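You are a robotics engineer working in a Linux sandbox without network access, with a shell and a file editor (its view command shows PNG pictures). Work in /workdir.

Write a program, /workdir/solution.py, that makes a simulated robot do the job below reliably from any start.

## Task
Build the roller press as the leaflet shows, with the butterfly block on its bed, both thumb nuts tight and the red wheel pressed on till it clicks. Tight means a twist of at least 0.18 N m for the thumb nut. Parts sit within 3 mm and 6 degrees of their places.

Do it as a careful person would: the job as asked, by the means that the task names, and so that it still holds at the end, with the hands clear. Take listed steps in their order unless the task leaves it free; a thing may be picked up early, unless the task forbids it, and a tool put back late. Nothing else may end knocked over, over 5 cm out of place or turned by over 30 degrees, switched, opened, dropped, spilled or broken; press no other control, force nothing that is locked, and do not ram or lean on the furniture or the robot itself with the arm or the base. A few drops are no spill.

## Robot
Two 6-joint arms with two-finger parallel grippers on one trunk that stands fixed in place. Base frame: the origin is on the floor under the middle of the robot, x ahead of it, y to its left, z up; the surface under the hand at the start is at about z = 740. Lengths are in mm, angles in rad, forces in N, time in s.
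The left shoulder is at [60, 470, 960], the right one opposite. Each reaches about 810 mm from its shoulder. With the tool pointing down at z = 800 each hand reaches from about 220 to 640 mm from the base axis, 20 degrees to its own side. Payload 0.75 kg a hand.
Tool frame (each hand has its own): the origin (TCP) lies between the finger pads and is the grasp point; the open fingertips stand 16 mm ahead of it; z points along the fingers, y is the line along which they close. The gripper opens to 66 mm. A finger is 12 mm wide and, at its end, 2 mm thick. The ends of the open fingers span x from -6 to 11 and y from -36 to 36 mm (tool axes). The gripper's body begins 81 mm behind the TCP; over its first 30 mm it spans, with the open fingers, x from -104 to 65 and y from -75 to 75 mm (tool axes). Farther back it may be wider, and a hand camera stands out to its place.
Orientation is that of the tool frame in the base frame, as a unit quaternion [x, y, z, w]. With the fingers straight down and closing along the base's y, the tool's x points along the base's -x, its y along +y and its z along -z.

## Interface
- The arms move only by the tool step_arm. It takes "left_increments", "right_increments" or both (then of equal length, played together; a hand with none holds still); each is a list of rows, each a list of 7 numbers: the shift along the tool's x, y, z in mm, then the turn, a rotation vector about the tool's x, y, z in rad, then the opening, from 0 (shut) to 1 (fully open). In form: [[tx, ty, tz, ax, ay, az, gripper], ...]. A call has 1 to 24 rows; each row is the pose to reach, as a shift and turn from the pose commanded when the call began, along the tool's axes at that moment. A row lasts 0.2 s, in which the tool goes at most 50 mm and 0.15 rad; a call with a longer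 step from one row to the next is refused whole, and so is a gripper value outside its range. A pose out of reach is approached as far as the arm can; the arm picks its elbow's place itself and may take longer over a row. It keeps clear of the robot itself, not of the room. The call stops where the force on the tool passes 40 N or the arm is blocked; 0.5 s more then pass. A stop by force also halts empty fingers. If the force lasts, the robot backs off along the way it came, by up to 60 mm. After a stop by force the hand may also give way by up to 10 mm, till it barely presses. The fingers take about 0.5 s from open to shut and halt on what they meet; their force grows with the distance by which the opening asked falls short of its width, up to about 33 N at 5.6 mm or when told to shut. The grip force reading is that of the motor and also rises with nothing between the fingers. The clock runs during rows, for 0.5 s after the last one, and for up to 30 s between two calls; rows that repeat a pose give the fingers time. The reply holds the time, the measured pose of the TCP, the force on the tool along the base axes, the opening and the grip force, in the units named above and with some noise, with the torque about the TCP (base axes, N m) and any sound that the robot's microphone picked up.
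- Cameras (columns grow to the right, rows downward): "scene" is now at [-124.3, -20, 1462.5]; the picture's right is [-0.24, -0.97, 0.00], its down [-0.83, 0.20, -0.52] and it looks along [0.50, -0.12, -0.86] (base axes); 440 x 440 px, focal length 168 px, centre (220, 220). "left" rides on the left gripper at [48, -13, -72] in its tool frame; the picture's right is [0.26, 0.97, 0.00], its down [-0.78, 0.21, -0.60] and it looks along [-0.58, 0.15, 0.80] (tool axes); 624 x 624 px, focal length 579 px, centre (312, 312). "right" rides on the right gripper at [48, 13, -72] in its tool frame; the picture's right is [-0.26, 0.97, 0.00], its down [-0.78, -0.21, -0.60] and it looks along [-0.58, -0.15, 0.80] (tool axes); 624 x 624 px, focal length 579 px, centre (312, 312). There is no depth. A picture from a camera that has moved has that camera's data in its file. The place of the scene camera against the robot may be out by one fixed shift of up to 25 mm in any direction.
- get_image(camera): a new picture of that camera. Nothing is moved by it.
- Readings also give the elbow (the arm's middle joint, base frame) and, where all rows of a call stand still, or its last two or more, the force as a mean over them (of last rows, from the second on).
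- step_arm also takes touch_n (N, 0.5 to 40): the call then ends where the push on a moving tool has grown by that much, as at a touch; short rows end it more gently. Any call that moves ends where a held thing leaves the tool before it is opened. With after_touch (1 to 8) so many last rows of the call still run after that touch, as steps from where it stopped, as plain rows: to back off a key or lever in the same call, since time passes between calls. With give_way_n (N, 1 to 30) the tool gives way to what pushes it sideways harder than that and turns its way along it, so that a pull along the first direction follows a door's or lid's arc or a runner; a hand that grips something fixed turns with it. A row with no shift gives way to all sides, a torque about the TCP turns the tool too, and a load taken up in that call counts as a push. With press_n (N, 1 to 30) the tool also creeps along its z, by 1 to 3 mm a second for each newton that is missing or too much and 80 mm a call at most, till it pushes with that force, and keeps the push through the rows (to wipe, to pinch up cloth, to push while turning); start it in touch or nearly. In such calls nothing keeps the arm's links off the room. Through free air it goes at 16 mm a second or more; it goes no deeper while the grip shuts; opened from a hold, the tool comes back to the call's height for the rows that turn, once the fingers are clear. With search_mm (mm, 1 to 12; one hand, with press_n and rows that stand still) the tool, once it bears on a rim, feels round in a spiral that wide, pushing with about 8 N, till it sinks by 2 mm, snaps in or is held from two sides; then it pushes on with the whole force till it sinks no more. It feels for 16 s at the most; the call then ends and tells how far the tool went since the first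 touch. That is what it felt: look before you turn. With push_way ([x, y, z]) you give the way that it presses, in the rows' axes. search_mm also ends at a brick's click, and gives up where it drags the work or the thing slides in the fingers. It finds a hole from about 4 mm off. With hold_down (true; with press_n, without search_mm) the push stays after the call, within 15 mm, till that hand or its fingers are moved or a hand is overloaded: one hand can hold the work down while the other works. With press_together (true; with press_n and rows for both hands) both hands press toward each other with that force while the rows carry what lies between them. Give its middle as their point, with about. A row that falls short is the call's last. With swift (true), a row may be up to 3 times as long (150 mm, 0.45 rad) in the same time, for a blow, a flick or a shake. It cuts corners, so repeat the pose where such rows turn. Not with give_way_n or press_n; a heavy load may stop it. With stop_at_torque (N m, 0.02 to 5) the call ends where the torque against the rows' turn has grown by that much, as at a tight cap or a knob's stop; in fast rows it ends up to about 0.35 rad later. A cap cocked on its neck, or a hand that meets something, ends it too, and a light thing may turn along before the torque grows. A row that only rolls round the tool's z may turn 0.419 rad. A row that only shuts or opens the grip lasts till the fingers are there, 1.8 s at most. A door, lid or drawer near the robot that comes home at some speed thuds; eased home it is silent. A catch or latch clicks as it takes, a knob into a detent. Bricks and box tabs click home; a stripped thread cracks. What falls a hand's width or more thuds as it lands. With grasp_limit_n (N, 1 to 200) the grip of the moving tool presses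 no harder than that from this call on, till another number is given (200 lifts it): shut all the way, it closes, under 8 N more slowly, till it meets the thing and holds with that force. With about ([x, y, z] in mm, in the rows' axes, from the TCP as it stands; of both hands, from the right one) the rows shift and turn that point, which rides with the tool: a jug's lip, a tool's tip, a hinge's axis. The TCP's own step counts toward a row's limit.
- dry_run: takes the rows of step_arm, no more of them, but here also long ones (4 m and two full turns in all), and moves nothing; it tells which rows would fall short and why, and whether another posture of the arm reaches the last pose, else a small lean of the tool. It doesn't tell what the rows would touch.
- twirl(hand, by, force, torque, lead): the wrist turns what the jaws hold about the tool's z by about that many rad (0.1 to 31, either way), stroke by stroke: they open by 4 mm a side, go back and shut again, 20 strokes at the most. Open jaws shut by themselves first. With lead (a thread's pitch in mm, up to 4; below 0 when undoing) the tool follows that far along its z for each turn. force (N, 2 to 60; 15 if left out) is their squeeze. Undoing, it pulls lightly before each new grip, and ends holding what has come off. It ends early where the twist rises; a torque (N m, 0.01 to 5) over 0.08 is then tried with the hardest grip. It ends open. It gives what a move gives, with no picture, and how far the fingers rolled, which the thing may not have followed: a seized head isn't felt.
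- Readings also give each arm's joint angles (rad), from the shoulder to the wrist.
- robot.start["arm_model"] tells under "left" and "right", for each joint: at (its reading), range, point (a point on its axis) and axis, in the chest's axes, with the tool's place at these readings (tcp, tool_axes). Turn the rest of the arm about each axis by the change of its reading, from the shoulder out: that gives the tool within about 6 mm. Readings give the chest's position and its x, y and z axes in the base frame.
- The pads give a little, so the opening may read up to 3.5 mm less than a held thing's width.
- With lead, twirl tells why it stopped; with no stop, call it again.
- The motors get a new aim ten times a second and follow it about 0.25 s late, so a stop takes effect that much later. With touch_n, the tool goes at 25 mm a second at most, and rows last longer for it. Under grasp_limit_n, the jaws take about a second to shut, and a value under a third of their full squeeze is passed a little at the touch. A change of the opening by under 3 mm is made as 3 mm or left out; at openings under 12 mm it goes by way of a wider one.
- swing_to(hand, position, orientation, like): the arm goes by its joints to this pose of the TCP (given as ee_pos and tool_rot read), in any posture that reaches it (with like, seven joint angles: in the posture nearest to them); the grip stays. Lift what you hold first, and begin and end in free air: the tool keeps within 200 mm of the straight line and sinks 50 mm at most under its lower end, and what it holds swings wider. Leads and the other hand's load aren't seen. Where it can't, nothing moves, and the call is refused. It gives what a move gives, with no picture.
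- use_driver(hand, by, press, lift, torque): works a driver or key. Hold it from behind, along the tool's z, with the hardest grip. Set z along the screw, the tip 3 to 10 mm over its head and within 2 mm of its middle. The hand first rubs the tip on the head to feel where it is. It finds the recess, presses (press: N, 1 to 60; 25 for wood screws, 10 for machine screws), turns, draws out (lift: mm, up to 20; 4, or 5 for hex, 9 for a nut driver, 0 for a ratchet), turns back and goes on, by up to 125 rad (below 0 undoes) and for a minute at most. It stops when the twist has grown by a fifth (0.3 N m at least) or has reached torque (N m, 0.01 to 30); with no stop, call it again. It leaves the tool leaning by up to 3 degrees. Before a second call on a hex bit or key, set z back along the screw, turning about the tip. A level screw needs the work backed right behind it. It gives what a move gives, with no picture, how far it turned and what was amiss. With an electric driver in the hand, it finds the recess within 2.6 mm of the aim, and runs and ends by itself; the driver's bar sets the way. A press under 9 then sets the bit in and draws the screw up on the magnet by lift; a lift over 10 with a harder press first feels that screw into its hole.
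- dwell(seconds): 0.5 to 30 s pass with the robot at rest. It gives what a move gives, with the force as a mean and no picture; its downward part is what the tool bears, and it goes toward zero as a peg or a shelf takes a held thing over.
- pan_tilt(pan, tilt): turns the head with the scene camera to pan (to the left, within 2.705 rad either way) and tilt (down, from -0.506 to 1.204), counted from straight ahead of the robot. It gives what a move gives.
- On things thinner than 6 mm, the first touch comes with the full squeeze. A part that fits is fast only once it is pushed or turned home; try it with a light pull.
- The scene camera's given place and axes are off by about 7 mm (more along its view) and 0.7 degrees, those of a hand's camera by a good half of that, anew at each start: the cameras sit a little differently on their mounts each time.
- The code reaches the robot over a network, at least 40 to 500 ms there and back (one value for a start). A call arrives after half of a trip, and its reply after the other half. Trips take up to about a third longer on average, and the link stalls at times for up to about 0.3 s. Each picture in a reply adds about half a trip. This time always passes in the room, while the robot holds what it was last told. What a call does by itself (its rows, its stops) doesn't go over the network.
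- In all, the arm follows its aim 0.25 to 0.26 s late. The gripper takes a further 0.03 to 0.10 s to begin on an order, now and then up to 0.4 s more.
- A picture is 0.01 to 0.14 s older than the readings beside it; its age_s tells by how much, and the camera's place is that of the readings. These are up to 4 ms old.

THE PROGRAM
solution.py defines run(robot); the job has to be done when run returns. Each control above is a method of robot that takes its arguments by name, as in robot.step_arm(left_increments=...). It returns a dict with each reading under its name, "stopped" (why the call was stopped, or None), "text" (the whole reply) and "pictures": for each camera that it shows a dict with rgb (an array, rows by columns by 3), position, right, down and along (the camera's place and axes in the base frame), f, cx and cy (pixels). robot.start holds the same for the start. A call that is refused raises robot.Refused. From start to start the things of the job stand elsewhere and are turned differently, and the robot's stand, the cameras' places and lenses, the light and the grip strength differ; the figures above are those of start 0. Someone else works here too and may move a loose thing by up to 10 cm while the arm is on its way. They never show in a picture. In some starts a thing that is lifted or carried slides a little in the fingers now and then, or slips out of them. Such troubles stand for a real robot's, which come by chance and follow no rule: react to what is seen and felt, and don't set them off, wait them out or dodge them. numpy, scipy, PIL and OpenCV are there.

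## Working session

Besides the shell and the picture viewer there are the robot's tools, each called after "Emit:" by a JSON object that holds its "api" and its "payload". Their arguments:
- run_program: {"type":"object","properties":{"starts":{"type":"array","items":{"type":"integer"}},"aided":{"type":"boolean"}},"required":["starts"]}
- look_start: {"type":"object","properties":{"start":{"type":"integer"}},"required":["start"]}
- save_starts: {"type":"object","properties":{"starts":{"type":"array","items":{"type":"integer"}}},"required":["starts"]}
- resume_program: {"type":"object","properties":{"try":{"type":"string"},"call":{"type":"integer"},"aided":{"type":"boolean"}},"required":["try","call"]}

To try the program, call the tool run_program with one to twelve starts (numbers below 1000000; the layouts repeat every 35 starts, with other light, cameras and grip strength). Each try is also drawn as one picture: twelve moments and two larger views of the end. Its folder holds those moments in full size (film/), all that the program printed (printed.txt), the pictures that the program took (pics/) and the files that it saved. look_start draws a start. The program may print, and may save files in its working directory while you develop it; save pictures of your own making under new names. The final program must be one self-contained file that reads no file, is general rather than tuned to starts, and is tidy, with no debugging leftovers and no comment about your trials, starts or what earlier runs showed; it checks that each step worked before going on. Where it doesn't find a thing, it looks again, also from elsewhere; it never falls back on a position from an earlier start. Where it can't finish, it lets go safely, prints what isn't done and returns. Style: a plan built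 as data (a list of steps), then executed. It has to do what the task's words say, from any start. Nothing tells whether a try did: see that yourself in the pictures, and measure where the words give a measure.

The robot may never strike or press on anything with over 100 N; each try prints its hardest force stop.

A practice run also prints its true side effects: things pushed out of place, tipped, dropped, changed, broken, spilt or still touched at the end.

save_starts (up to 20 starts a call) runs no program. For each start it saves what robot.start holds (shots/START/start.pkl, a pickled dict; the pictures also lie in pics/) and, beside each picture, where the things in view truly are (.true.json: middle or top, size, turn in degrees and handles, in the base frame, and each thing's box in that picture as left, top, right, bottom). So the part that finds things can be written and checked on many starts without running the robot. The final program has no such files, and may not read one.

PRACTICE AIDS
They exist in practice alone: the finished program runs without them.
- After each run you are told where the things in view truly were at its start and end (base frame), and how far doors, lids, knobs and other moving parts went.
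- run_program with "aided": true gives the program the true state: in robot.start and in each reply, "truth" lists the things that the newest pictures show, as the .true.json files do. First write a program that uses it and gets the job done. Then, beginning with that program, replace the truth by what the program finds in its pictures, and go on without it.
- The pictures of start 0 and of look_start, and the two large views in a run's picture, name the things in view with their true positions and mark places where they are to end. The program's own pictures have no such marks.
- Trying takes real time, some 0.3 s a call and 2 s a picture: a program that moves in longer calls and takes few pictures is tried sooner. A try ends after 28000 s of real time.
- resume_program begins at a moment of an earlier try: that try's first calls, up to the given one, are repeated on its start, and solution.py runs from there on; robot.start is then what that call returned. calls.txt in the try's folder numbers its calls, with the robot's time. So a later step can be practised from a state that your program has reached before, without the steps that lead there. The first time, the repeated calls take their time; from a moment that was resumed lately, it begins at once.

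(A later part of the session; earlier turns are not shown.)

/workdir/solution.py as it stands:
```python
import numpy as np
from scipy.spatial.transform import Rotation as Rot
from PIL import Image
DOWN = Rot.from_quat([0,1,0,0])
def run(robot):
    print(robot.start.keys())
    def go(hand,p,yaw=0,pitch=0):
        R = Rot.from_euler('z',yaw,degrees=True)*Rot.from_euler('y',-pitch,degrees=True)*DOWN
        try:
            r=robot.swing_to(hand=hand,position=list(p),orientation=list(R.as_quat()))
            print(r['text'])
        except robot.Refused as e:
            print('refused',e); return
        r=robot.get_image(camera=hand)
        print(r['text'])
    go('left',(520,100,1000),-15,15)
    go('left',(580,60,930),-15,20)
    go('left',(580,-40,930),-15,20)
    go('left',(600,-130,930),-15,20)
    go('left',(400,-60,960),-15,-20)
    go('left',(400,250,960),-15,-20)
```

View /tmp/a.png

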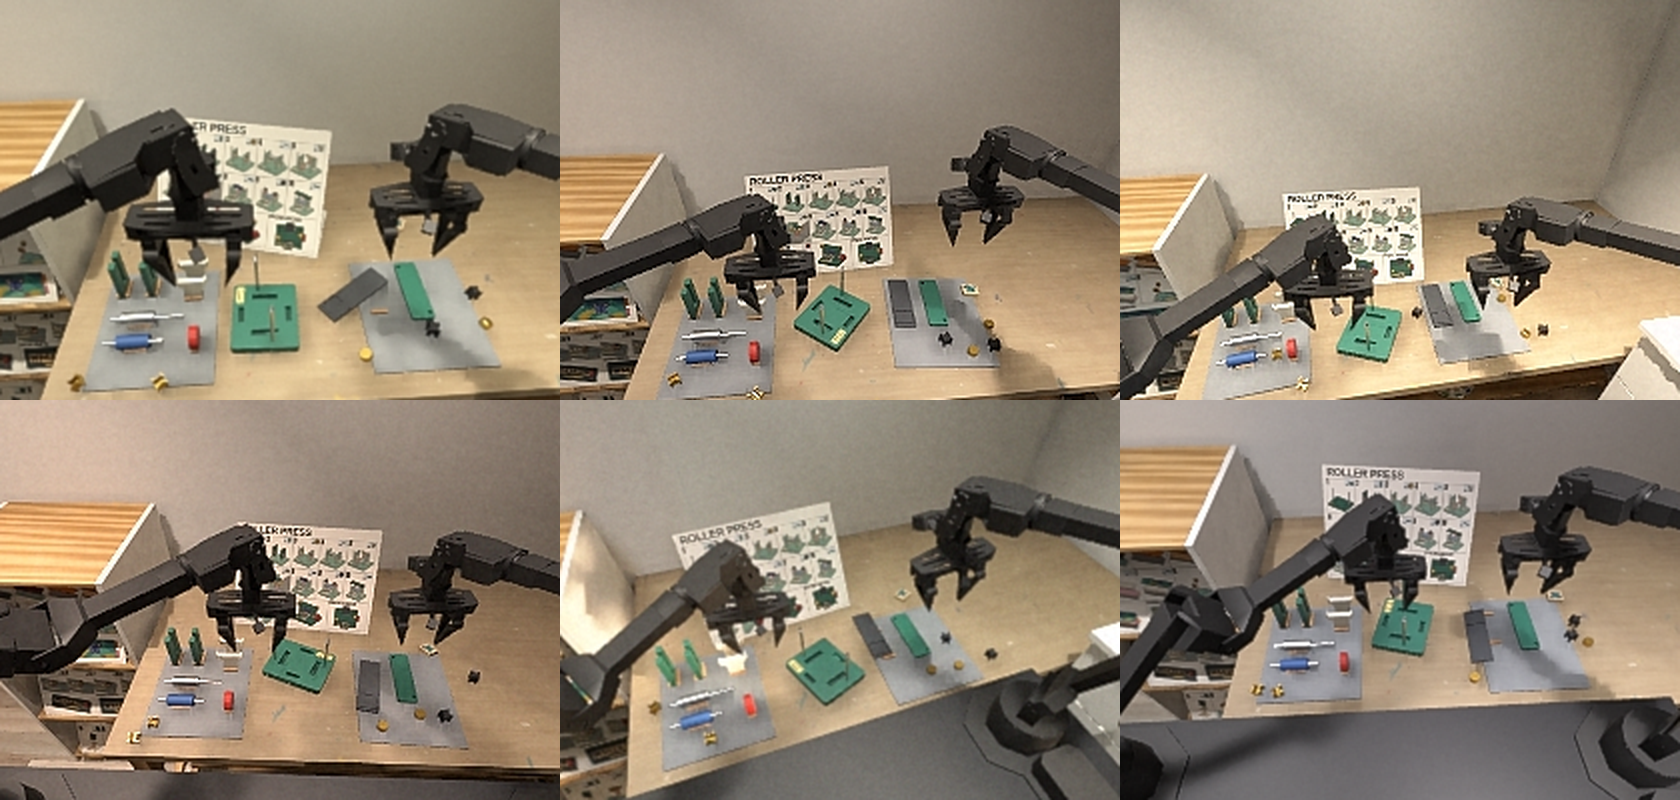

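Emit:
{"api": "run_program", "payload": {"starts": [1], "aided": true}}

```text
start 1: the program ran to its end; ended at 4 s after 8 calls; force stops 0; side effects: none; picture: runs/004_start1/film.png
truly, at the start (base frame, mm): press base middle [412.0, -84.0, 805.0], turned 110.0 degrees; slotted cheek middle [502.0, 270.0, 796.0], turned -90.0 degrees; brass bearing middle [281.0, 256.0, 756.0], turned -54.0 degrees; pressure block middle [435.0, -220.0, 753.0], turned -168.0 degrees; bed rest middle [527.0, 110.0, 777.0], turned -90.0 degrees; slotted cheek middle [502.0, 205.0, 796.0], turned -90.0 degrees; brass bearing middle [307.0, 314.0, 754.0], turned -137.0 degrees; pressure block middle [316.0, -364.0, 759.0], turned -62.0 degrees; bed rest middle [472.0, 110.0, 777.0], turned -90.0 degrees; drive roller middle [407.0, 202.0, 761.0], turned 180.0 degrees; top roller middle [347.0, 220.0, 761.0], turned -179.0 degrees; press bed middle [447.0, -295.0, 759.0], turned -90.0 degrees; butterfly printing block middle [709.0, -435.0, 747.0], turned 161.0 degrees; press bridge middle [447.0, -382.0, 758.0], turned 0.0 degrees; thumb nut middle [311.0, -316.0, 753.0], turned -121.0 degrees; thumb nut middle [303.0, -443.0, 753.0], turned -87.0 degrees
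truly, at the end (base frame, mm): press base middle [412.0, -84.0, 805.0], turned 110.0 degrees; slotted cheek middle [502.0, 270.0, 796.0], turned -90.0 degrees; brass bearing middle [281.0, 256.0, 756.0], turned -54.0 degrees; pressure block middle [435.0, -220.0, 753.0], turned -168.0 degrees; bed rest middle [527.0, 110.0, 777.0], turned -90.0 degrees; slotted cheek middle [502.0, 205.0, 796.0], turned -90.0 degrees; brass bearing middle [307.0, 314.0, 754.0], turned -137.0 degrees; pressure block middle [316.0, -364.0, 759.0], turned -62.0 degrees; bed rest middle [472.0, 110.0, 777.0], turned -90.0 degrees; drive roller middle [407.0, 202.0, 761.0], turned 180.0 degrees; top roller middle [347.0, 220.0, 761.0], turned -179.0 degrees; press bed middle [447.0, -295.0, 759.0], turned -90.0 degrees; butterfly printing block middle [709.0, -435.0, 747.0], turned 161.0 degrees; press bridge middle [447.0, -382.0, 758.0], turned 0.0 degrees; thumb nut middle [311.0, -316.0, 753.0], turned -121.0 degrees; thumb nut middle [303.0, -443.0, 753.0], turned -87.0 degrees
dict_keys(['stopped', 'text', 'clock', 'left_ee_pos', 'left_tool_rot', 'left_ft_force', 'left_torque', 'left_gripper_width', 'left_grip_force', 'left_joint angles', 'left_elbow', 'right_ee_pos', 'right_tool_rot', 'right_ft_force', 'right_torque', 'right_gripper_width', 'right_grip_force', 'right_joint angles', 'right_elbow', 'chest position', 'chest axes', 'head pan, tilt', 'truth', 'pictures', 'arm_model'])
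clock: 1.3
left_ee_pos: [519.8, 105.5, 989.5]
left_tool_rot: [0.123, 0.986, -0.01, 0.116]
left_ft_force: [-9.9, 8.2, -2.0]
left_torque: [0.01, 0.12, 0.02]
left_gripper_width: 66.0
left_grip_force: 0.0
left_joint angles: [0.707, 0.759, 0.0, 0.654, -0.11, 1.524, 0.452]
left_elbow: [250.1, 307.9, 1137.0]
right_ee_pos: [388.4, -343.2, 987.1]
right_tool_rot: [-0.001, 1.0, -0.001, -0.005]
right_ft_force: [0.9, 0.2, 0.7]
right_torque: [-0.03, 0.15, 0.0]
right_gripper_width: 66.0
right_grip_force: 0.0
right_joint angles: [0.368, 0.012, 0.0, 1.803, 0.002, 1.337, 0.365]
right_elbow: [118.9, -447.0, 1259.0]
chest position: [-0.0, -0.1, 959.9]
chest axes: [[1.0, 0.0, 0.0], [0.0, 1.0, 0.0], [0.0, 0.0, 1.0]]
head pan, tilt: [-0.131, 0.874]
taken
refused it found no way there; nothing moved
refused it found no way there; nothing moved
refused it found no way there; nothing moved
refused it found no way there; nothing moved
clock: 3.6
left_ee_pos: [401.6, 250.1, 946.9]
left_tool_rot: [0.127, 0.975, 0.029, -0.181]
left_ft_force: [8.4, -4.7, -0.9]
left_torque: [-0.03, -0.2, 0.06]
left_gripper_width: 66.0
left_grip_force: 0.0
left_joint angles: [0.531, 0.452, 0.0, 1.358, 0.086, 1.693, 0.265]
left_elbow: [219.0, 376.9, 1203.9]
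right_ee_pos: [388.4, -343.2, 987.0]
right_tool_rot: [-0.001, 1.0, -0.001, -0.005]
right_ft_force: [1.0, 0.1, 0.7]
right_torque: [-0.05, 0.14, -0.02]
right_gripper_width: 66.0
right_grip_force: 0.0
right_joint angles: [0.368, 0.012, 0.0, 1.803, 0.002, 1.337, 0.365]
right_elbow: [118.9, -447.0, 1259.0]
chest position: [-0.0, -0.1, 959.9]
chest axes: [[1.0, 0.0, 0.0], [0.0, 1.0, 0.0], [0.0, 0.0, 1.0]]
head pan, tilt: [-0.131, 0.874]
taken
```

```bash
cd /workdir; ls -R runs/004_start1; cat runs/004_start1/calls.txt; cat runs/004_start1/pics/*left.json
```

```text
runs/004_start1:
calls.txt
film
film.png
pics
printed.txt
solution.py

runs/004_start1/film:
00_0s.png
01_0s.png
02_0s.png
03_0s.png
04_0s.png
05_0s.png
06_4s.png
07_4s.png
08_4s.png
09_4s.png
10_4s.png
11_4s.png

runs/004_start1/pics:
000_left.json
000_left.png
000_right.json
000_right.png
000_scene.json
000_scene.png
002_left.json
002_left.png
008_left.json
008_left.png
1 1.3 s swing_to
2 1.4 s get_image
3 3.6 s swing_to
4 3.8 s get_image
{"position": [231.3, 57.7, 1152.6], "right": [-0.2527, 0.9674, 0.0175], "down": [0.7834, 0.1939, 0.5904], "along": [0.5678, 0.1629, -0.8069], "f": 578.9, "cx": 312.0, "cy": 312.0, "age_s": 0.032}{"position": [452.8, 105.4, 1049.4], "right": [0.0019, 0.9987, -0.0517], "down": [0.646, 0.0382, 0.7624], "along": [0.7634, -0.0348, -0.645], "f": 578.9, "cx": 312.0, "cy": 312.0, "age_s": 0.019}{"position": [379.1, 241.5, 1031.9], "right": [0.0193, 0.9943, 0.1052], "down": [0.9593, -0.0481, 0.2784], "along": [0.2818, 0.0956, -0.9547], "f": 578.9, "cx": 312.0, "cy": 312.0, "age_s": 0.017}
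```

```bash
cd /workdir; python3 - <<'E'
from PIL import Image
a=Image.open('runs/004_start1/pics/002_left.png').rotate(180).resize((1248,1248),Image.LANCZOS);a.save('/tmp/a.png')
a=Image.open('runs/004_start1/pics/008_left.png').rotate(180).resize((1248,1248),Image.LANCZOS);a.save('/tmp/b.png')
E
```

```text
(no output)
```

View /tmp/a.png

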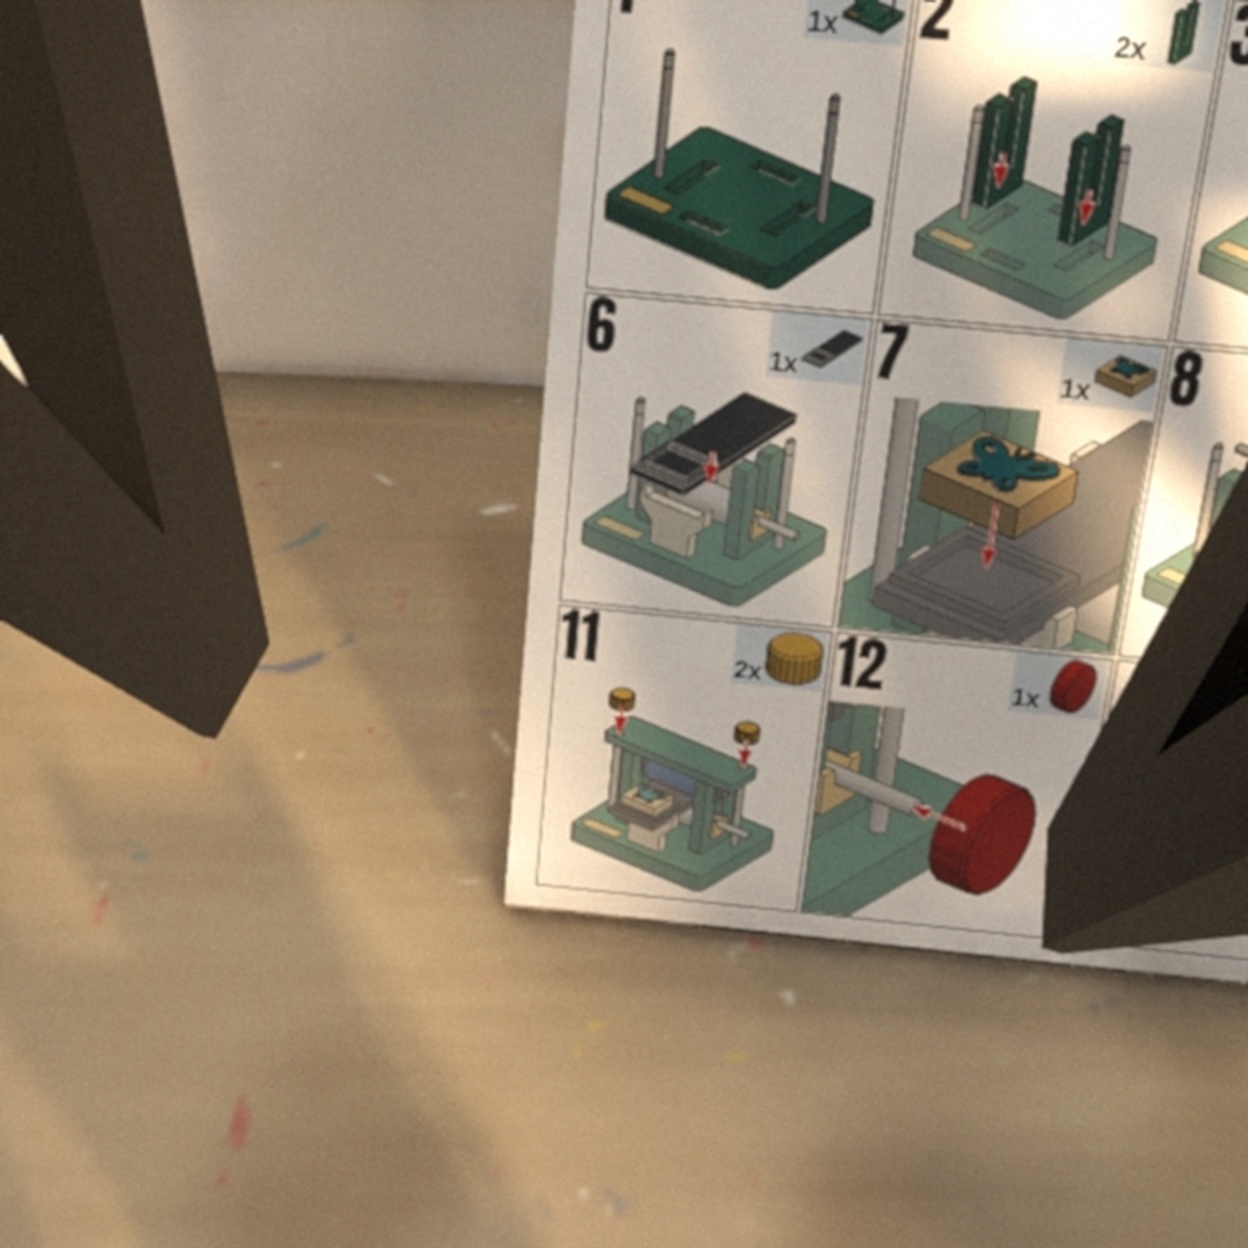

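View /tmp/b.png

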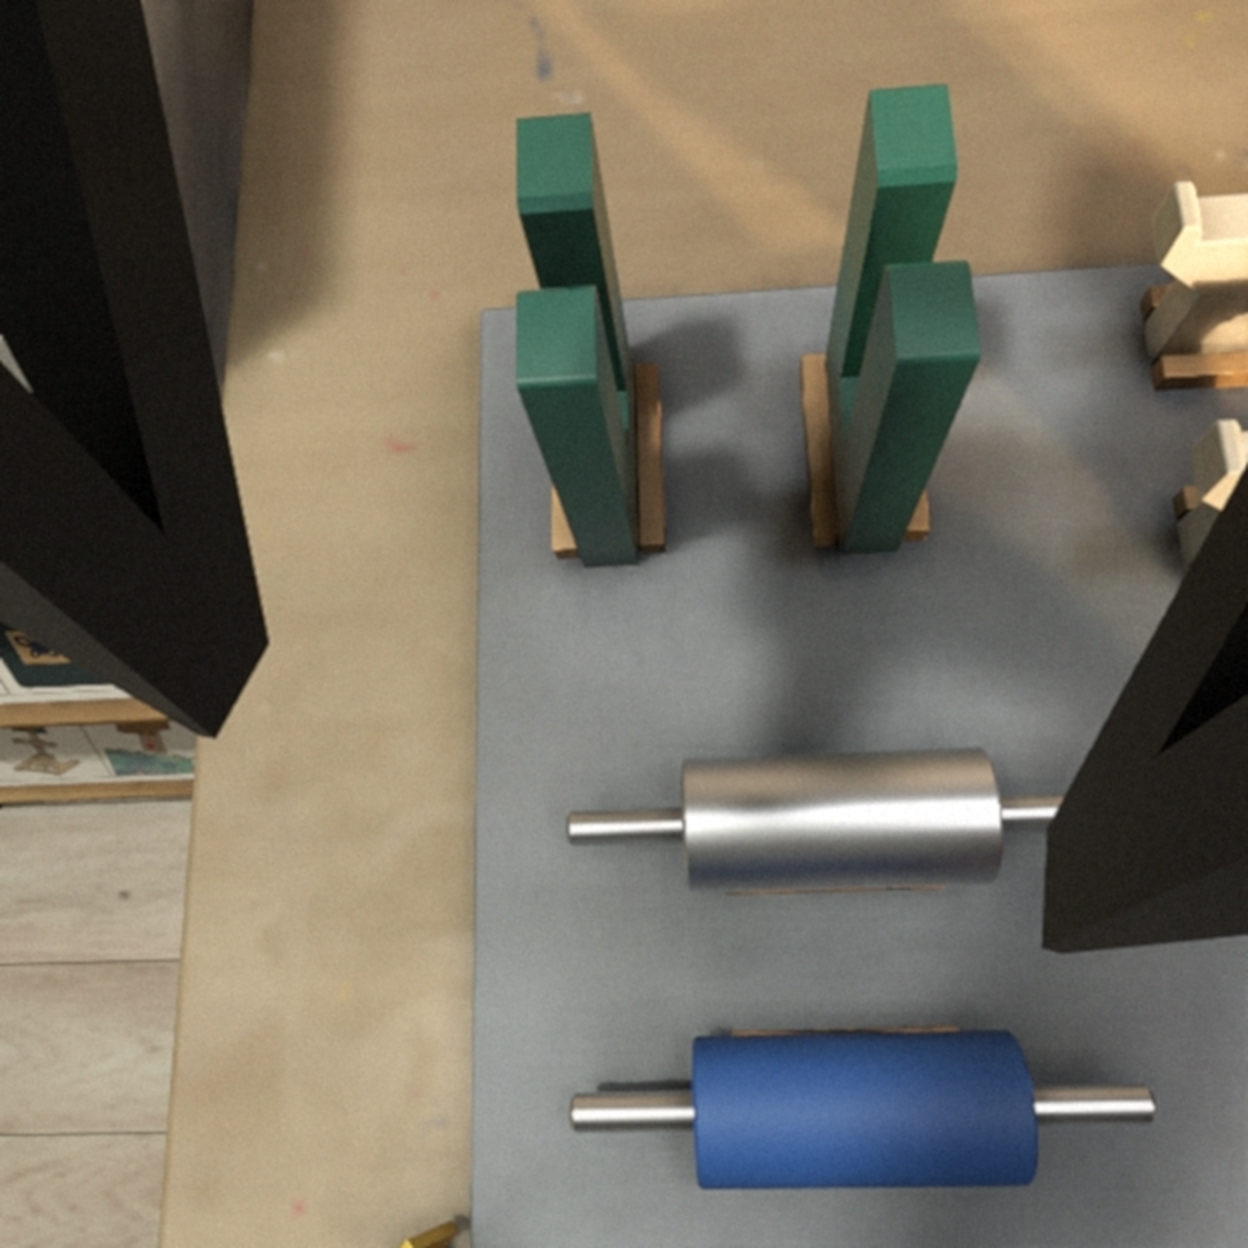

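```bash
cd /workdir; cat > /tmp/k.py <<'E'
import pickle,numpy as np
from scipy.spatial.transform import Rotation as Rot
np.set_printoptions(precision=3,suppress=True,linewidth=150)
for s in (0,1,7):
  d=pickle.load(open(f'shots/{s}/start.pkl','rb'))
  for h in ('left','right'):
    m=d['arm_model'][h]
    P=np.array(m['point']);A=np.array(m['axis']);tcp=np.array(m['tcp']);T=np.array(m['tool_axes']).T
    for i in range(7):
        if np.linalg.norm(A[i])<.5: continue
        R=Rot.from_rotvec(-m['at'][i]*A[i]/np.linalg.norm(A[i])).as_matrix()
        c=P[i].copy()
        P[i+1:]=(P[i+1:]-c)@R.T+c;A[i+1:]=A[i+1:]@R.T;tcp=R@(tcp-c)+c;T=R@T
    if s==0: print(h);print(np.c_[P,A]);print(tcp);print(T)
    else: print(s,h,P[3],P[5],tcp)
    p=d['pictures'][h];Rt=Rot.from_quat(d[h+'_tool_rot']).as_matrix()
    print('cam',Rt.T@(np.array(p['position'])-d[h+'_ee_pos']),Rt.T@p['right'],Rt.T@p['down'],Rt.T@p['along'],p['f'],p['cx'],p['cy'],p['rgb'].shape)
for s in range(0,40,3):
  d=pickle.load(open(f'shots/{s}/start.pkl','rb'))
  print(s,[(k,p['f'],p['rgb'].shape[0]) for k,p in d['pictures'].items()],d['pictures']['scene']['position'],d['head pan, tilt'],d['left_ee_pos'],d['right_ee_pos'])
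E
python3 /tmp/k.py
```

```text
left
[[ 60.    470.    -48.      0.      0.     -1.   ]
 [ 60.    470.      0.      0.      1.      0.   ]
 [ 60.    470.      0.      0.      0.      0.   ]
 [119.555 470.016 300.032   0.      1.      0.   ]
 [119.617 470.035 500.026   0.     -0.     -1.   ]
 [119.589 470.022 600.054   0.      1.     -0.   ]
 [119.589 469.994 704.794  -0.     -0.     -1.   ]]
[119.519 469.954 799.83 ]
[[ 1.     0.001 -0.001]
 [-0.001  1.     0.   ]
 [ 0.001 -0.     1.   ]]
cam [ 47.916 -13.095 -72.919] [ 0.256  0.967 -0.002] [-0.776  0.204 -0.596] [-0.576  0.154  0.803] 578.9 312.0 312.0 (624, 624, 3)
right
[[  60.    -470.     -48.1      0.       0.       1.   ]
 [  60.    -470.       0.       0.       1.       0.   ]
 [  60.    -470.       0.       0.       0.       0.   ]
 [ 119.484 -469.993  299.988    0.       1.       0.   ]
 [ 119.446 -470.013  500.074   -0.       0.       1.   ]
 [ 119.437 -470.027  600.006   -0.       1.      -0.   ]
 [ 119.405 -469.94   704.717   -0.       0.       1.   ]]
[ 119.248 -469.982  799.725]
[[ 1.    -0.001 -0.001]
 [ 0.001  1.     0.   ]
 [ 0.001  0.     1.   ]]
cam [ 49.294  13.906 -72.673] [-0.255  0.967 -0.003] [-0.776 -0.207 -0.596] [-0.577 -0.15   0.803] 578.9 312.0 312.0 (624, 624, 3)
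1 left [119.541 470.047 299.979] [119.548 470.049 600.009] [119.44  470.016 799.742]
cam [ 48.724 -12.77  -72.905] [ 0.257  0.967 -0.001] [-0.775  0.205 -0.597] [-0.577  0.154  0.802] 578.9 312.0 312.0 (624, 624, 3)
1 right [ 119.502 -469.993  299.994] [ 119.53  -470.002  600.   ] [ 119.474 -470.071  799.715]
cam [ 47.203  12.802 -72.683] [-0.256  0.967 -0.002] [-0.777 -0.207 -0.595] [-0.575 -0.151  0.804] 578.9 312.0 312.0 (624, 624, 3)
7 left [119.596 470.016 299.965] [119.504 469.971 599.935] [119.391 470.002 799.763]
cam [ 47.957 -12.724 -72.624] [0.256 0.967 0.   ] [-0.776  0.206 -0.596] [-0.576  0.152  0.803] 578.9 312.0 312.0 (624, 624, 3)
7 right [ 119.564 -470.053  299.991] [ 119.548 -469.995  599.922] [ 119.432 -470.009  799.644]
cam [ 49.395  12.806 -72.567] [-0.257  0.966 -0.   ] [-0.775 -0.206 -0.597] [-0.577 -0.153  0.802] 578.9 312.0 312.0 (624, 624, 3)
0 [('scene', 168.0, 440), ('right', 578.9, 624), ('left', 578.9, 624)] [-124.3  -20.  1462.5] [-0.237, 1.028] [379.0, 639.9, 981.4] [406.7, -311.8, 1030.5]
3 [('scene', 213.3, 440), ('right', 578.9, 624), ('left', 578.9, 624)] [-121.9  -14.2 1463.7] [-0.164, 1.014] [347.5, 57.1, 1010.5] [446.4, -344.0, 1029.2]
6 [('scene', 210.6, 440), ('right', 578.9, 624), ('left', 578.9, 624)] [-108.2  -13.7 1478.6] [-0.138, 0.853] [281.3, 64.5, 1080.0] [350.7, -227.6, 1085.6]
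9 [('scene', 173.5, 440), ('right', 578.9, 624), ('left', 578.9, 624)] [-109.6   -9.4 1476. ] [-0.096, 0.88] [351.3, 24.6, 1005.7] [373.7, -345.4, 1036.8]
12 [('scene', 171.5, 440), ('right', 578.9, 624), ('left', 578.9, 624)] [-127.3   -7.9 1458.1] [-0.098, 1.08] [341.7, 88.1, 1018.3] [374.8, -252.6, 1000.3]
15 [('scene', 172.1, 440), ('right', 578.9, 624), ('left', 578.9, 624)] [ -99.7   -3.9 1489.7] [-0.037, 0.745] [282.2, 60.5, 1055.2] [353.6, -221.2, 1077.7]
18 [('scene', 183.9, 440), ('right', 578.9, 624), ('left', 578.9, 624)] [-116.6  -10.3 1468.4] [-0.113, 0.96] [343.7, 77.1, 1000.9] [409.4, -348.1, 1015.3]
21 [('scene', 184.9, 440), ('right', 578.9, 624), ('left', 578.9, 624)] [-118.5  -13.3 1466.8] [-0.148, 0.979] [349.7, 38.3, 957.6] [418.2, -362.7, 1043.6]
24 [('scene', 174.4, 440), ('right', 578.9, 624), ('left', 578.9, 624)] [-113.9  -13.7 1471.8] [-0.145, 0.923] [284.3, 51.2, 1069.4] [327.5, -258.6, 1069.4]
27 [('scene', 193.2, 440), ('right', 578.9, 624), ('left', 578.9, 624)] [-112.7  -13.9 1473. ] [-0.147, 0.911] [284.7, 48.3, 1073.2] [372.7, -274.9, 1048.4]
30 [('scene', 168.2, 440), ('right', 578.9, 624), ('left', 578.9, 624)] [-102.4  -25.4 1490.1] [-0.237, 0.744] [350.7, 23.1, 956.9] [306.7, -327.4, 990.3]
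33 [('scene', 206.0, 440), ('right', 578.9, 624), ('left', 578.9, 624)] [-101.2   -8.3 1487.8] [-0.079, 0.764] [345.4, 69.8, 995.4] [400.4, -339.8, 1062.0]
36 [('scene', 199.8, 440), ('right', 578.9, 624), ('left', 578.9, 624)] [-115.9   -9.5 1469. ] [-0.103, 0.955] [344.6, 71.0, 978.9] [434.2, -349.9, 1029.1]
39 [('scene', 176.3, 440), ('right', 578.9, 624), ('left', 578.9, 624)] [-104.2  -10.7 1483.5] [-0.103, 0.805] [347.9, 53.9, 957.5] [354.0, -220.9, 1041.1]
```

```bash
cd /workdir; mkdir -p dev; cat > dev/kin.py <<'E'
import numpy as np
from scipy.spatial.transform import Rotation as Rot
def rx(a): c,s=np.cos(a),np.sin(a); return np.array([[1,0,0],[0,c,-s],[0,s,c]])
def ry(a): c,s=np.cos(a),np.sin(a); return np.array([[c,0,s],[0,1,0],[-s,0,c]])
def rz(a): c,s=np.cos(a),np.sin(a); return np.array([[c,-s,0],[s,c,0],[0,0,1]])
SH={'left':np.array([60,470,960.]),'right':np.array([60,-470,960.])}
SG={'left':-1,'right':1}
LO=np.array([-3.054,-1.815,.035,-3.054,-1.83,-3.054]);HI=np.array([3.054,1.2217,3.106,3.054,2.199,3.054])
def ik(h,p,R):
    w=np.asarray(p)-199.8*R[:,2]-SH[h]
    a=np.arctan2(w[1],w[0]);r=np.hypot(w[0],w[1]);d=np.linalg.norm(w)
    L1=np.hypot(59.5,300);o=np.arctan2(59.5,300)
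    c=(d*d-L1*L1-9e4)/(2*L1*300)
    if abs(c)>1: return None
    b=np.arccos(c)
    t=np.arctan2(r,w[2])-np.arctan2(300*np.sin(b),L1+300*np.cos(b))
    q2=t-o;q4=b+o
    M=(rz(a)@ry(q2+q4)).T@R
    q6=np.arccos(np.clip(M[2,2],-1,1));q5=np.arctan2(M[1,2],M[0,2]);q7=np.arctan2(M[2,1],-M[2,0])
    s=SG[h];q=np.array([s*a,q2,q4,s*q5,q6,s*q7])
    return q if (q>LO).all() and (q<HI).all() else None
DOWN=np.diag([-1.,1,-1])
E
cat dev/kin.py > solution.py; cat >> solution.py <<'E'
CAM={'left':(np.array([48,-13,-72.7]),np.array([[.256,.967,0],[-.776,.205,-.596],[-.576,.153,.803]]).T),
     'right':(np.array([48,13,-72.7]),np.array([[-.256,.967,0],[-.776,-.205,-.596],[-.576,-.153,.803]]).T)}
def view(h,target,dist,az,el,roll=0):
    a=np.array([np.cos(np.radians(az))*np.cos(np.radians(el)),np.sin(np.radians(az))*np.cos(np.radians(el)),-np.sin(np.radians(el))])
    r=np.array([-np.sin(np.radians(az)),np.cos(np.radians(az)),0]);d=np.cross(a,r)
    C=np.c_[r,d,a]@rz(np.radians(roll))
    R=Rot.from_matrix(C@CAM[h][1].T).as_matrix()
    return np.array(target)-dist*a-R@CAM[h][0],R
def run(robot):
    def go(h,target,dist,az,el):
        p,R=view(h,target,dist,az,el)
        q=ik(h,p,R)
        print(h,target,dist,az,el,p.round(),None if q is None else q.round(2))
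        if q is None: return
        try:
            r=robot.swing_to(hand=h,position=list(p),orientation=list(Rot.from_matrix(R).as_quat()),like=list(np.insert(q,2,0)))
        except robot.Refused as e:
            print('refused',e); return
        r=robot.get_image(camera=h)
        print(r[h+'_ee_pos'],r[h+'_joint angles'])
    go('left',(400,250,750),350,-15,70)
    go('right',(720,-100,830),330,25,25)
    go('right',(720,-200,830),230,15,20)
    go('right',(720,-120,860),200,25,20)
    go('right',(700,-180,770),200,25,30)
    go('right',(700,-90,770),200,30,30)
    go('right',(412,-84,770),300,45,70)
    go('right',(412,-84,770),260,45,45)
    go('right',(412,-84,770),260,90,50)
    go('right',(320,-370,750),200,0,70)
    go('right',(320,-370,750),170,30,50)
    go('left',(295,280,750),170,-30,70)
    go('left',(295,280,750),170,-70,55)
    go('left',(345,100,770),170,-60,45)
    go('left',(500,110,780),200,-20,45)
    go('left',(500,240,800),200,-80,40)
E
```

```text
(no output)
```

Emit:
{"api": "run_program", "payload": {"starts": [1]}}

```text
start 1: the program crashed; ended at 2 s after 2 calls; force stops 0; side effects: none; picture: runs/005_start1/film.png
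truly, at the start (base frame, mm): press base middle [412.0, -84.0, 805.0], turned 110.0 degrees; slotted cheek middle [502.0, 270.0, 796.0], turned -90.0 degrees; brass bearing middle [281.0, 256.0, 756.0], turned -54.0 degrees; pressure block middle [435.0, -220.0, 753.0], turned -168.0 degrees; bed rest middle [527.0, 110.0, 777.0], turned -90.0 degrees; slotted cheek middle [502.0, 205.0, 796.0], turned -90.0 degrees; brass bearing middle [307.0, 314.0, 754.0], turned -137.0 degrees; pressure block middle [316.0, -364.0, 759.0], turned -62.0 degrees; bed rest middle [472.0, 110.0, 777.0], turned -90.0 degrees; drive roller middle [407.0, 202.0, 761.0], turned 180.0 degrees; top roller middle [347.0, 220.0, 761.0], turned -179.0 degrees; press bed middle [447.0, -295.0, 759.0], turned -90.0 degrees; butterfly printing block middle [709.0, -435.0, 747.0], turned 161.0 degrees; press bridge middle [447.0, -382.0, 758.0], turned 0.0 degrees; thumb nut middle [311.0, -316.0, 753.0], turned -121.0 degrees; thumb nut middle [303.0, -443.0, 753.0], turned -87.0 degrees
truly, at the end (base frame, mm): press base middle [412.0, -84.0, 805.0], turned 110.0 degrees; slotted cheek middle [502.0, 270.0, 796.0], turned -90.0 degrees; brass bearing middle [281.0, 256.0, 756.0], turned -54.0 degrees; pressure block middle [435.0, -220.0, 753.0], turned -168.0 degrees; bed rest middle [527.0, 110.0, 777.0], turned -90.0 degrees; slotted cheek middle [502.0, 205.0, 796.0], turned -90.0 degrees; brass bearing middle [307.0, 314.0, 754.0], turned -137.0 degrees; pressure block middle [316.0, -364.0, 759.0], turned -62.0 degrees; bed rest middle [472.0, 110.0, 777.0], turned -90.0 degrees; drive roller middle [407.0, 202.0, 761.0], turned 180.0 degrees; top roller middle [347.0, 220.0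, 761.0], turned -179.0 degrees; press bed middle [447.0, -295.0, 759.0], turned -90.0 degrees; butterfly printing block middle [709.0, -435.0, 747.0], turned 161.0 degrees; press bridge middle [447.0, -382.0, 758.0], turned 0.0 degrees; thumb nut middle [311.0, -316.0, 753.0], turned -121.0 degrees; thumb nut middle [303.0, -443.0, 753.0], turned -87.0 degrees
left (400, 250, 750) 350 -15 70 [310. 274. 995.] [0.6  0.07 1.74 0.1  1.61 0.07]
Traceback (most recent call last):
  File "solution.py", line 43, in run
    go('left',(400,250,750),350,-15,70)
    ~~^^^^^^^^^^^^^^^^^^^^^^^^^^^^^^^^^
  File "solution.py", line 42, in go
    print(r[h+'_ee_pos'],r[h+'_joint angles'])
          ~^^^^^^^^^^^^^
KeyError: 'left_ee_pos'
```

```bash
cd /workdir; python3 - <<'E'
s=open('solution.py').read()
s=s.replace("        r=robot.get_image(camera=h)\n        print(r[h+'_ee_pos'],r[h+'_joint angles'])","        print(r[h+'_ee_pos'],r[h+'_joint angles'])\n        robot.dwell(seconds=.5);r=robot.get_image(camera=h)")
open('solution.py','w').write(s)
E
```

```text
(no output)
```

Emit:
{"api": "run_program", "payload": {"starts": [1], "aided": true}}

```text
start 1: the program ran to its end; ended at 45 s after 48 calls; force stops 0; side effects: none; picture: runs/006_start1/film.png
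truly, at the start (base frame, mm): press base middle [412.0, -84.0, 805.0], turned 110.0 degrees; slotted cheek middle [502.0, 270.0, 796.0], turned -90.0 degrees; brass bearing middle [281.0, 256.0, 756.0], turned -54.0 degrees; pressure block middle [435.0, -220.0, 753.0], turned -168.0 degrees; bed rest middle [527.0, 110.0, 777.0], turned -90.0 degrees; slotted cheek middle [502.0, 205.0, 796.0], turned -90.0 degrees; brass bearing middle [307.0, 314.0, 754.0], turned -137.0 degrees; pressure block middle [316.0, -364.0, 759.0], turned -62.0 degrees; bed rest middle [472.0, 110.0, 777.0], turned -90.0 degrees; drive roller middle [407.0, 202.0, 761.0], turned 180.0 degrees; top roller middle [347.0, 220.0, 761.0], turned -179.0 degrees; press bed middle [447.0, -295.0, 759.0], turned -90.0 degrees; butterfly printing block middle [709.0, -435.0, 747.0], turned 161.0 degrees; press bridge middle [447.0, -382.0, 758.0], turned 0.0 degrees; thumb nut middle [311.0, -316.0, 753.0], turned -121.0 degrees; thumb nut middle [303.0, -443.0, 753.0], turned -87.0 degrees
truly, at the end (base frame, mm): press base middle [412.0, -84.0, 805.0], turned 110.0 degrees; slotted cheek middle [502.0, 315.0, 756.0], turned 90.0 degrees; brass bearing middle [281.0, 256.0, 756.0], turned -54.0 degrees; pressure block middle [435.0, -220.0, 753.0], turned -168.0 degrees; bed rest middle [527.0, 110.0, 777.0], turned -90.0 degrees; slotted cheek middle [527.0, 244.0, 770.0], turned -59.0 degrees; brass bearing middle [307.0, 314.0, 754.0], turned -137.0 degrees; pressure block middle [316.0, -364.0, 759.0], turned -62.0 degrees; bed rest middle [472.0, 110.0, 777.0], turned -90.0 degrees; drive roller middle [407.0, 202.0, 761.0], turned 180.0 degrees; top roller middle [347.0, 220.0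, 761.0], turned -179.0 degrees; press bed middle [447.0, -295.0, 759.0], turned -90.0 degrees; butterfly printing block middle [709.0, -435.0, 747.0], turned 161.0 degrees; press bridge middle [447.0, -382.0, 758.0], turned 0.0 degrees; thumb nut middle [311.0, -316.0, 753.0], turned -121.0 degrees; thumb nut middle [303.0, -443.0, 753.0], turned -87.0 degrees
07 1.74 0.1  1.61 0.07]
[310.8, 273.8, 987.5] [0.606, 0.091, 0.0, 1.735, 0.094, 1.616, 0.079]
right (720, -100, 830) 330 25 25 [ 520. -194.  929.] [ 0.56  0.37  1.59 -0.09  0.69 -0.07]
[515.5, -197.2, 920.5] [0.562, 0.377, 0.0, 1.599, -0.094, 0.703, -0.072]
right (720, -200, 830) 230 15 20 [ 590. -235.  875.] [ 0.45  0.55  1.52 -0.22  0.51  0.09]
[585.0, -239.5, 866.5] [0.449, 0.553, 0.0, 1.532, -0.204, 0.517, 0.082]
right (720, -120, 860) 200 25 20 [ 624. -165.  895.] [ 0.51  0.72  1.13 -0.06  0.71 -0.15]
[620.4, -168.0, 884.9] [0.508, 0.731, 0.0, 1.143, -0.065, 0.712, -0.15]
right (700, -180, 770) 200 25 30 [ 611. -222.  823.] [ 0.42  0.78  1.23  0.01  0.73 -0.28]
[611.1, -226.0, 818.6] [0.415, 0.78, 0.0, 1.236, 0.002, 0.721, -0.276]
right (700, -90, 770) 200 30 30 [ 615. -140.  823.] [ 0.54  0.94  0.91 -0.01  0.89 -0.24]
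[608.0, -139.0, 812.4] [0.546, 0.949, 0.0, 0.922, -0.012, 0.885, -0.232]
right (412, -84, 770) 300 45 70 [ 359. -138.  968.] [ 0.83  0.54  1.12  0.01  1.77 -0.21]
[359.7, -137.8, 952.5] [0.831, 0.571, 0.0, 1.127, 0.012, 1.759, -0.211]
right (412, -84, 770) 260 45 45 [ 324. -172.  889.] [ 0.85  0.19  1.94 -0.01  0.87 -0.19]
[323.2, -174.9, 878.1] [0.845, 0.213, 0.0, 1.936, -0.009, 0.88, -0.192]
right (412, -84, 770) 260 90 50 [ 412. -197.  900.] [ 0.64  0.37  1.61  0.05  1.13 -1.21]
[408.5, -199.0, 893.8] [0.641, 0.372, 0.0, 1.627, 0.049, 1.124, -1.208]
right (320, -370, 750) 200 0 70 [ 278. -370.  854.] [0.35 0.06 2.28 0.11 1.07 0.02]
[276.4, -370.4, 849.8] [0.353, 0.084, 0.0, 2.279, 0.108, 1.075, 0.021]
right (320, -370, 750) 170 30 50 [ 272. -398.  811.] [ 0.32 -0.03  2.6   0.03  0.52 -0.49]
[269.3, -397.2, 807.4] [0.323, -0.017, 0.0, 2.599, 0.028, 0.522, -0.478]
left (295, 280, 750) 170 -30 70 [268. 296. 826.] [ 0.67  0.23  2.18  0.05  1.03 -0.15]
[268.6, 295.6, 826.1] [0.667, 0.229, 0.0, 2.171, 0.047, 1.03, -0.138]
left (295, 280, 750) 170 -70 55 [278. 327. 815.] [ 0.59  0.08  2.41 -0.03  0.67 -0.87]
[275.4, 327.4, 810.7] [0.595, 0.101, 0.0, 2.409, -0.023, 0.674, -0.869]
left (345, 100, 770) 170 -60 45 [315. 152. 826.] [ 0.88  0.34  1.97  0.04  0.7  -0.45]
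[311.7, 157.7, 820.6] [0.881, 0.34, 0.0, 1.979, 0.033, 0.698, -0.454]
left (500, 110, 780) 200 -20 45 [423. 138. 857.] [ 0.76  0.51  1.54 -0.07  0.96  0.19]
[418.6, 141.4, 849.2] [0.764, 0.52, 0.0, 1.55, -0.068, 0.963, 0.19]
left (500, 240, 800) 200 -80 40 [485. 327. 869.] [ 0.23  0.39  1.71  0.26  0.97 -1.57]
[482.2, 327.2, 855.4] [0.232, 0.422, 0.0, 1.707, 0.257, 0.967, -1.562]
```

```bash
cd /workdir; cat > dev/sheet.py <<'E'
import sys
from PIL import Image, ImageDraw
def sheet(files,out,cols=3,size=624,rot=True):
    rows=(len(files)+cols-1)//cols
    W=Image.new('RGB',(cols*size,rows*size))
    for i,f in enumerate(files):
        m=Image.open(f).convert('RGB')
        if rot and 'scene' not in f: m=m.rotate(180)
        m=m.resize((size,size),Image.LANCZOS)
        ImageDraw.Draw(m).text((4,4),f.split('/')[-1],fill=(255,255,0))
        W.paste(m,((i%cols)*size,(i//cols)*size))
    W.save(out)
if __name__=='__main__':
    sheet(sys.argv[4:],sys.argv[1],int(sys.argv[2]),int(sys.argv[3]))
E
ls runs/006_start1/pics | grep png | tr '\n' ' '; P=runs/006_start1/pics; python3 dev/sheet.py /tmp/a.png 2 900 $P/009_right.png $P/012_right.png $P/015_right.png $P/018_right.png
```

```text
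000_left.png 000_right.png 000_scene.png 003_left.png 007_right.png 010_right.png 014_right.png 017_right.png 020_right.png 024_right.png 027_right.png 031_right.png 034_right.png 038_right.png 041_left.png 045_left.png 048_left.png 052_left.png 055_left.png Traceback (most recent call last):
  File "/workdir/dev/sheet.py", line 14, in <module>
    sheet(sys.argv[4:],sys.argv[1],int(sys.argv[2]),int(sys.argv[3]))
    ~~~~~^^^^^^^^^^^^^^^^^^^^^^^^^^^^^^^^^^^^^^^^^^^^^^^^^^^^^^^^^^^^
  File "/workdir/dev/sheet.py", line 7, in sheet
    m=Image.open(f).convert('RGB')
      ~~~~~~~~~~^^^
    fp = builtins.open(filename, "rb")
FileNotFoundError: [Errno 2] No such file or directory: 'runs/006_start1/pics/009_right.png'
```

View /tmp/a.png

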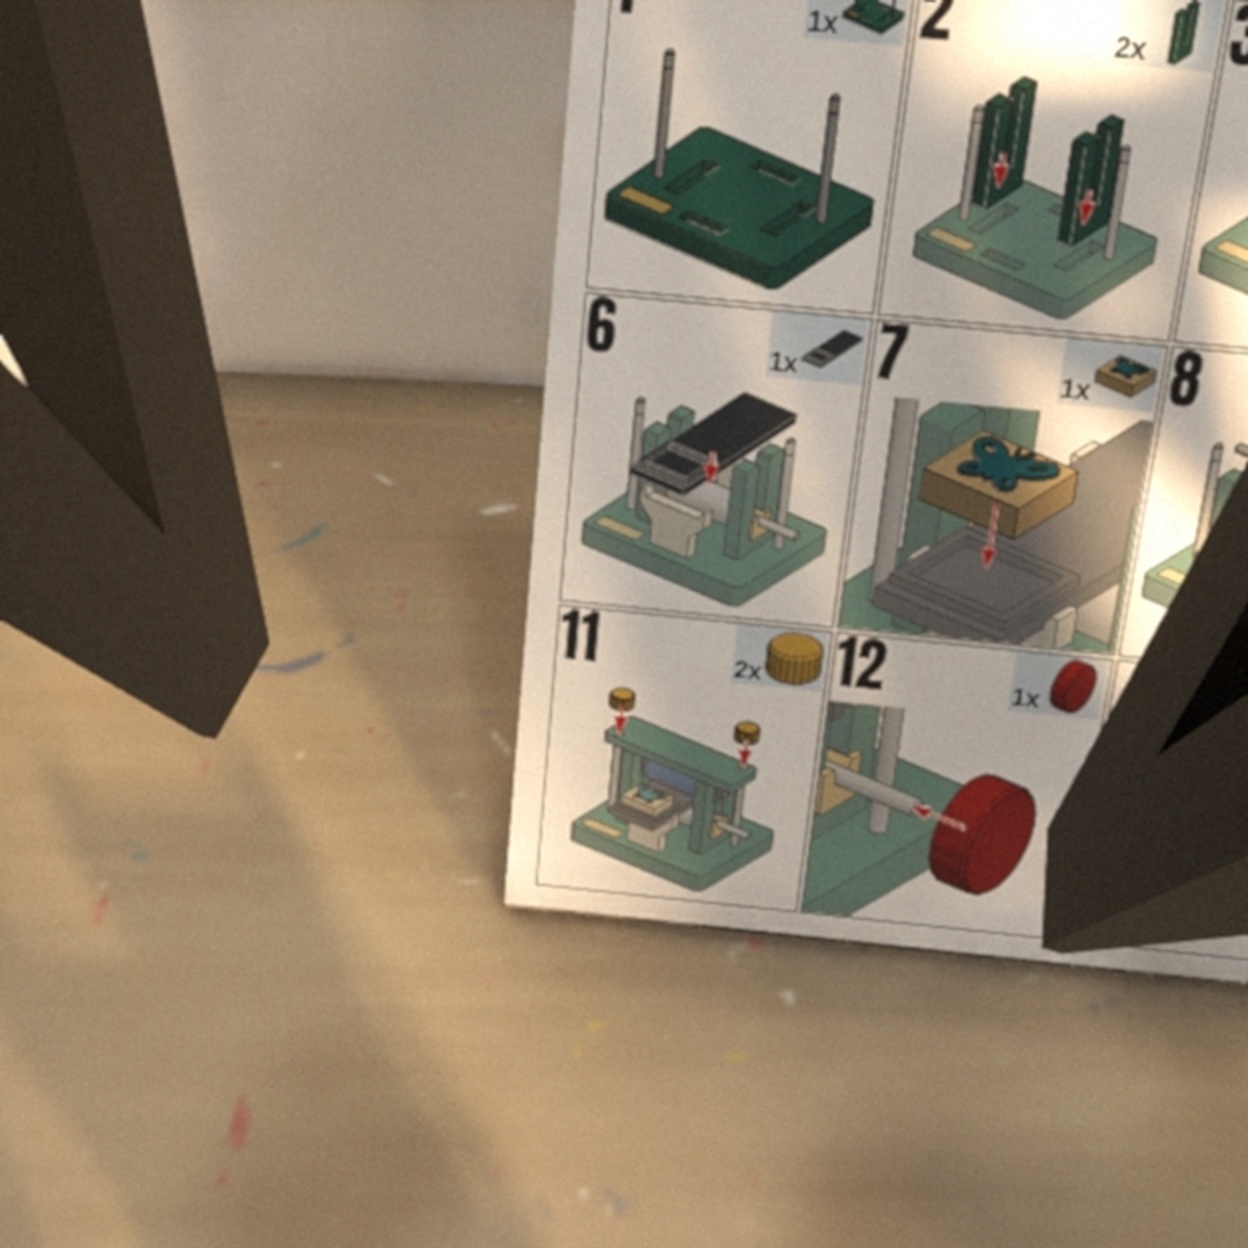

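```bash
cd /workdir; P=runs/006_start1/pics; python3 dev/sheet.py /tmp/a.png 2 900 $P/007_right.png $P/010_right.png $P/014_right.png $P/017_right.png
```

```text
(no output)
```

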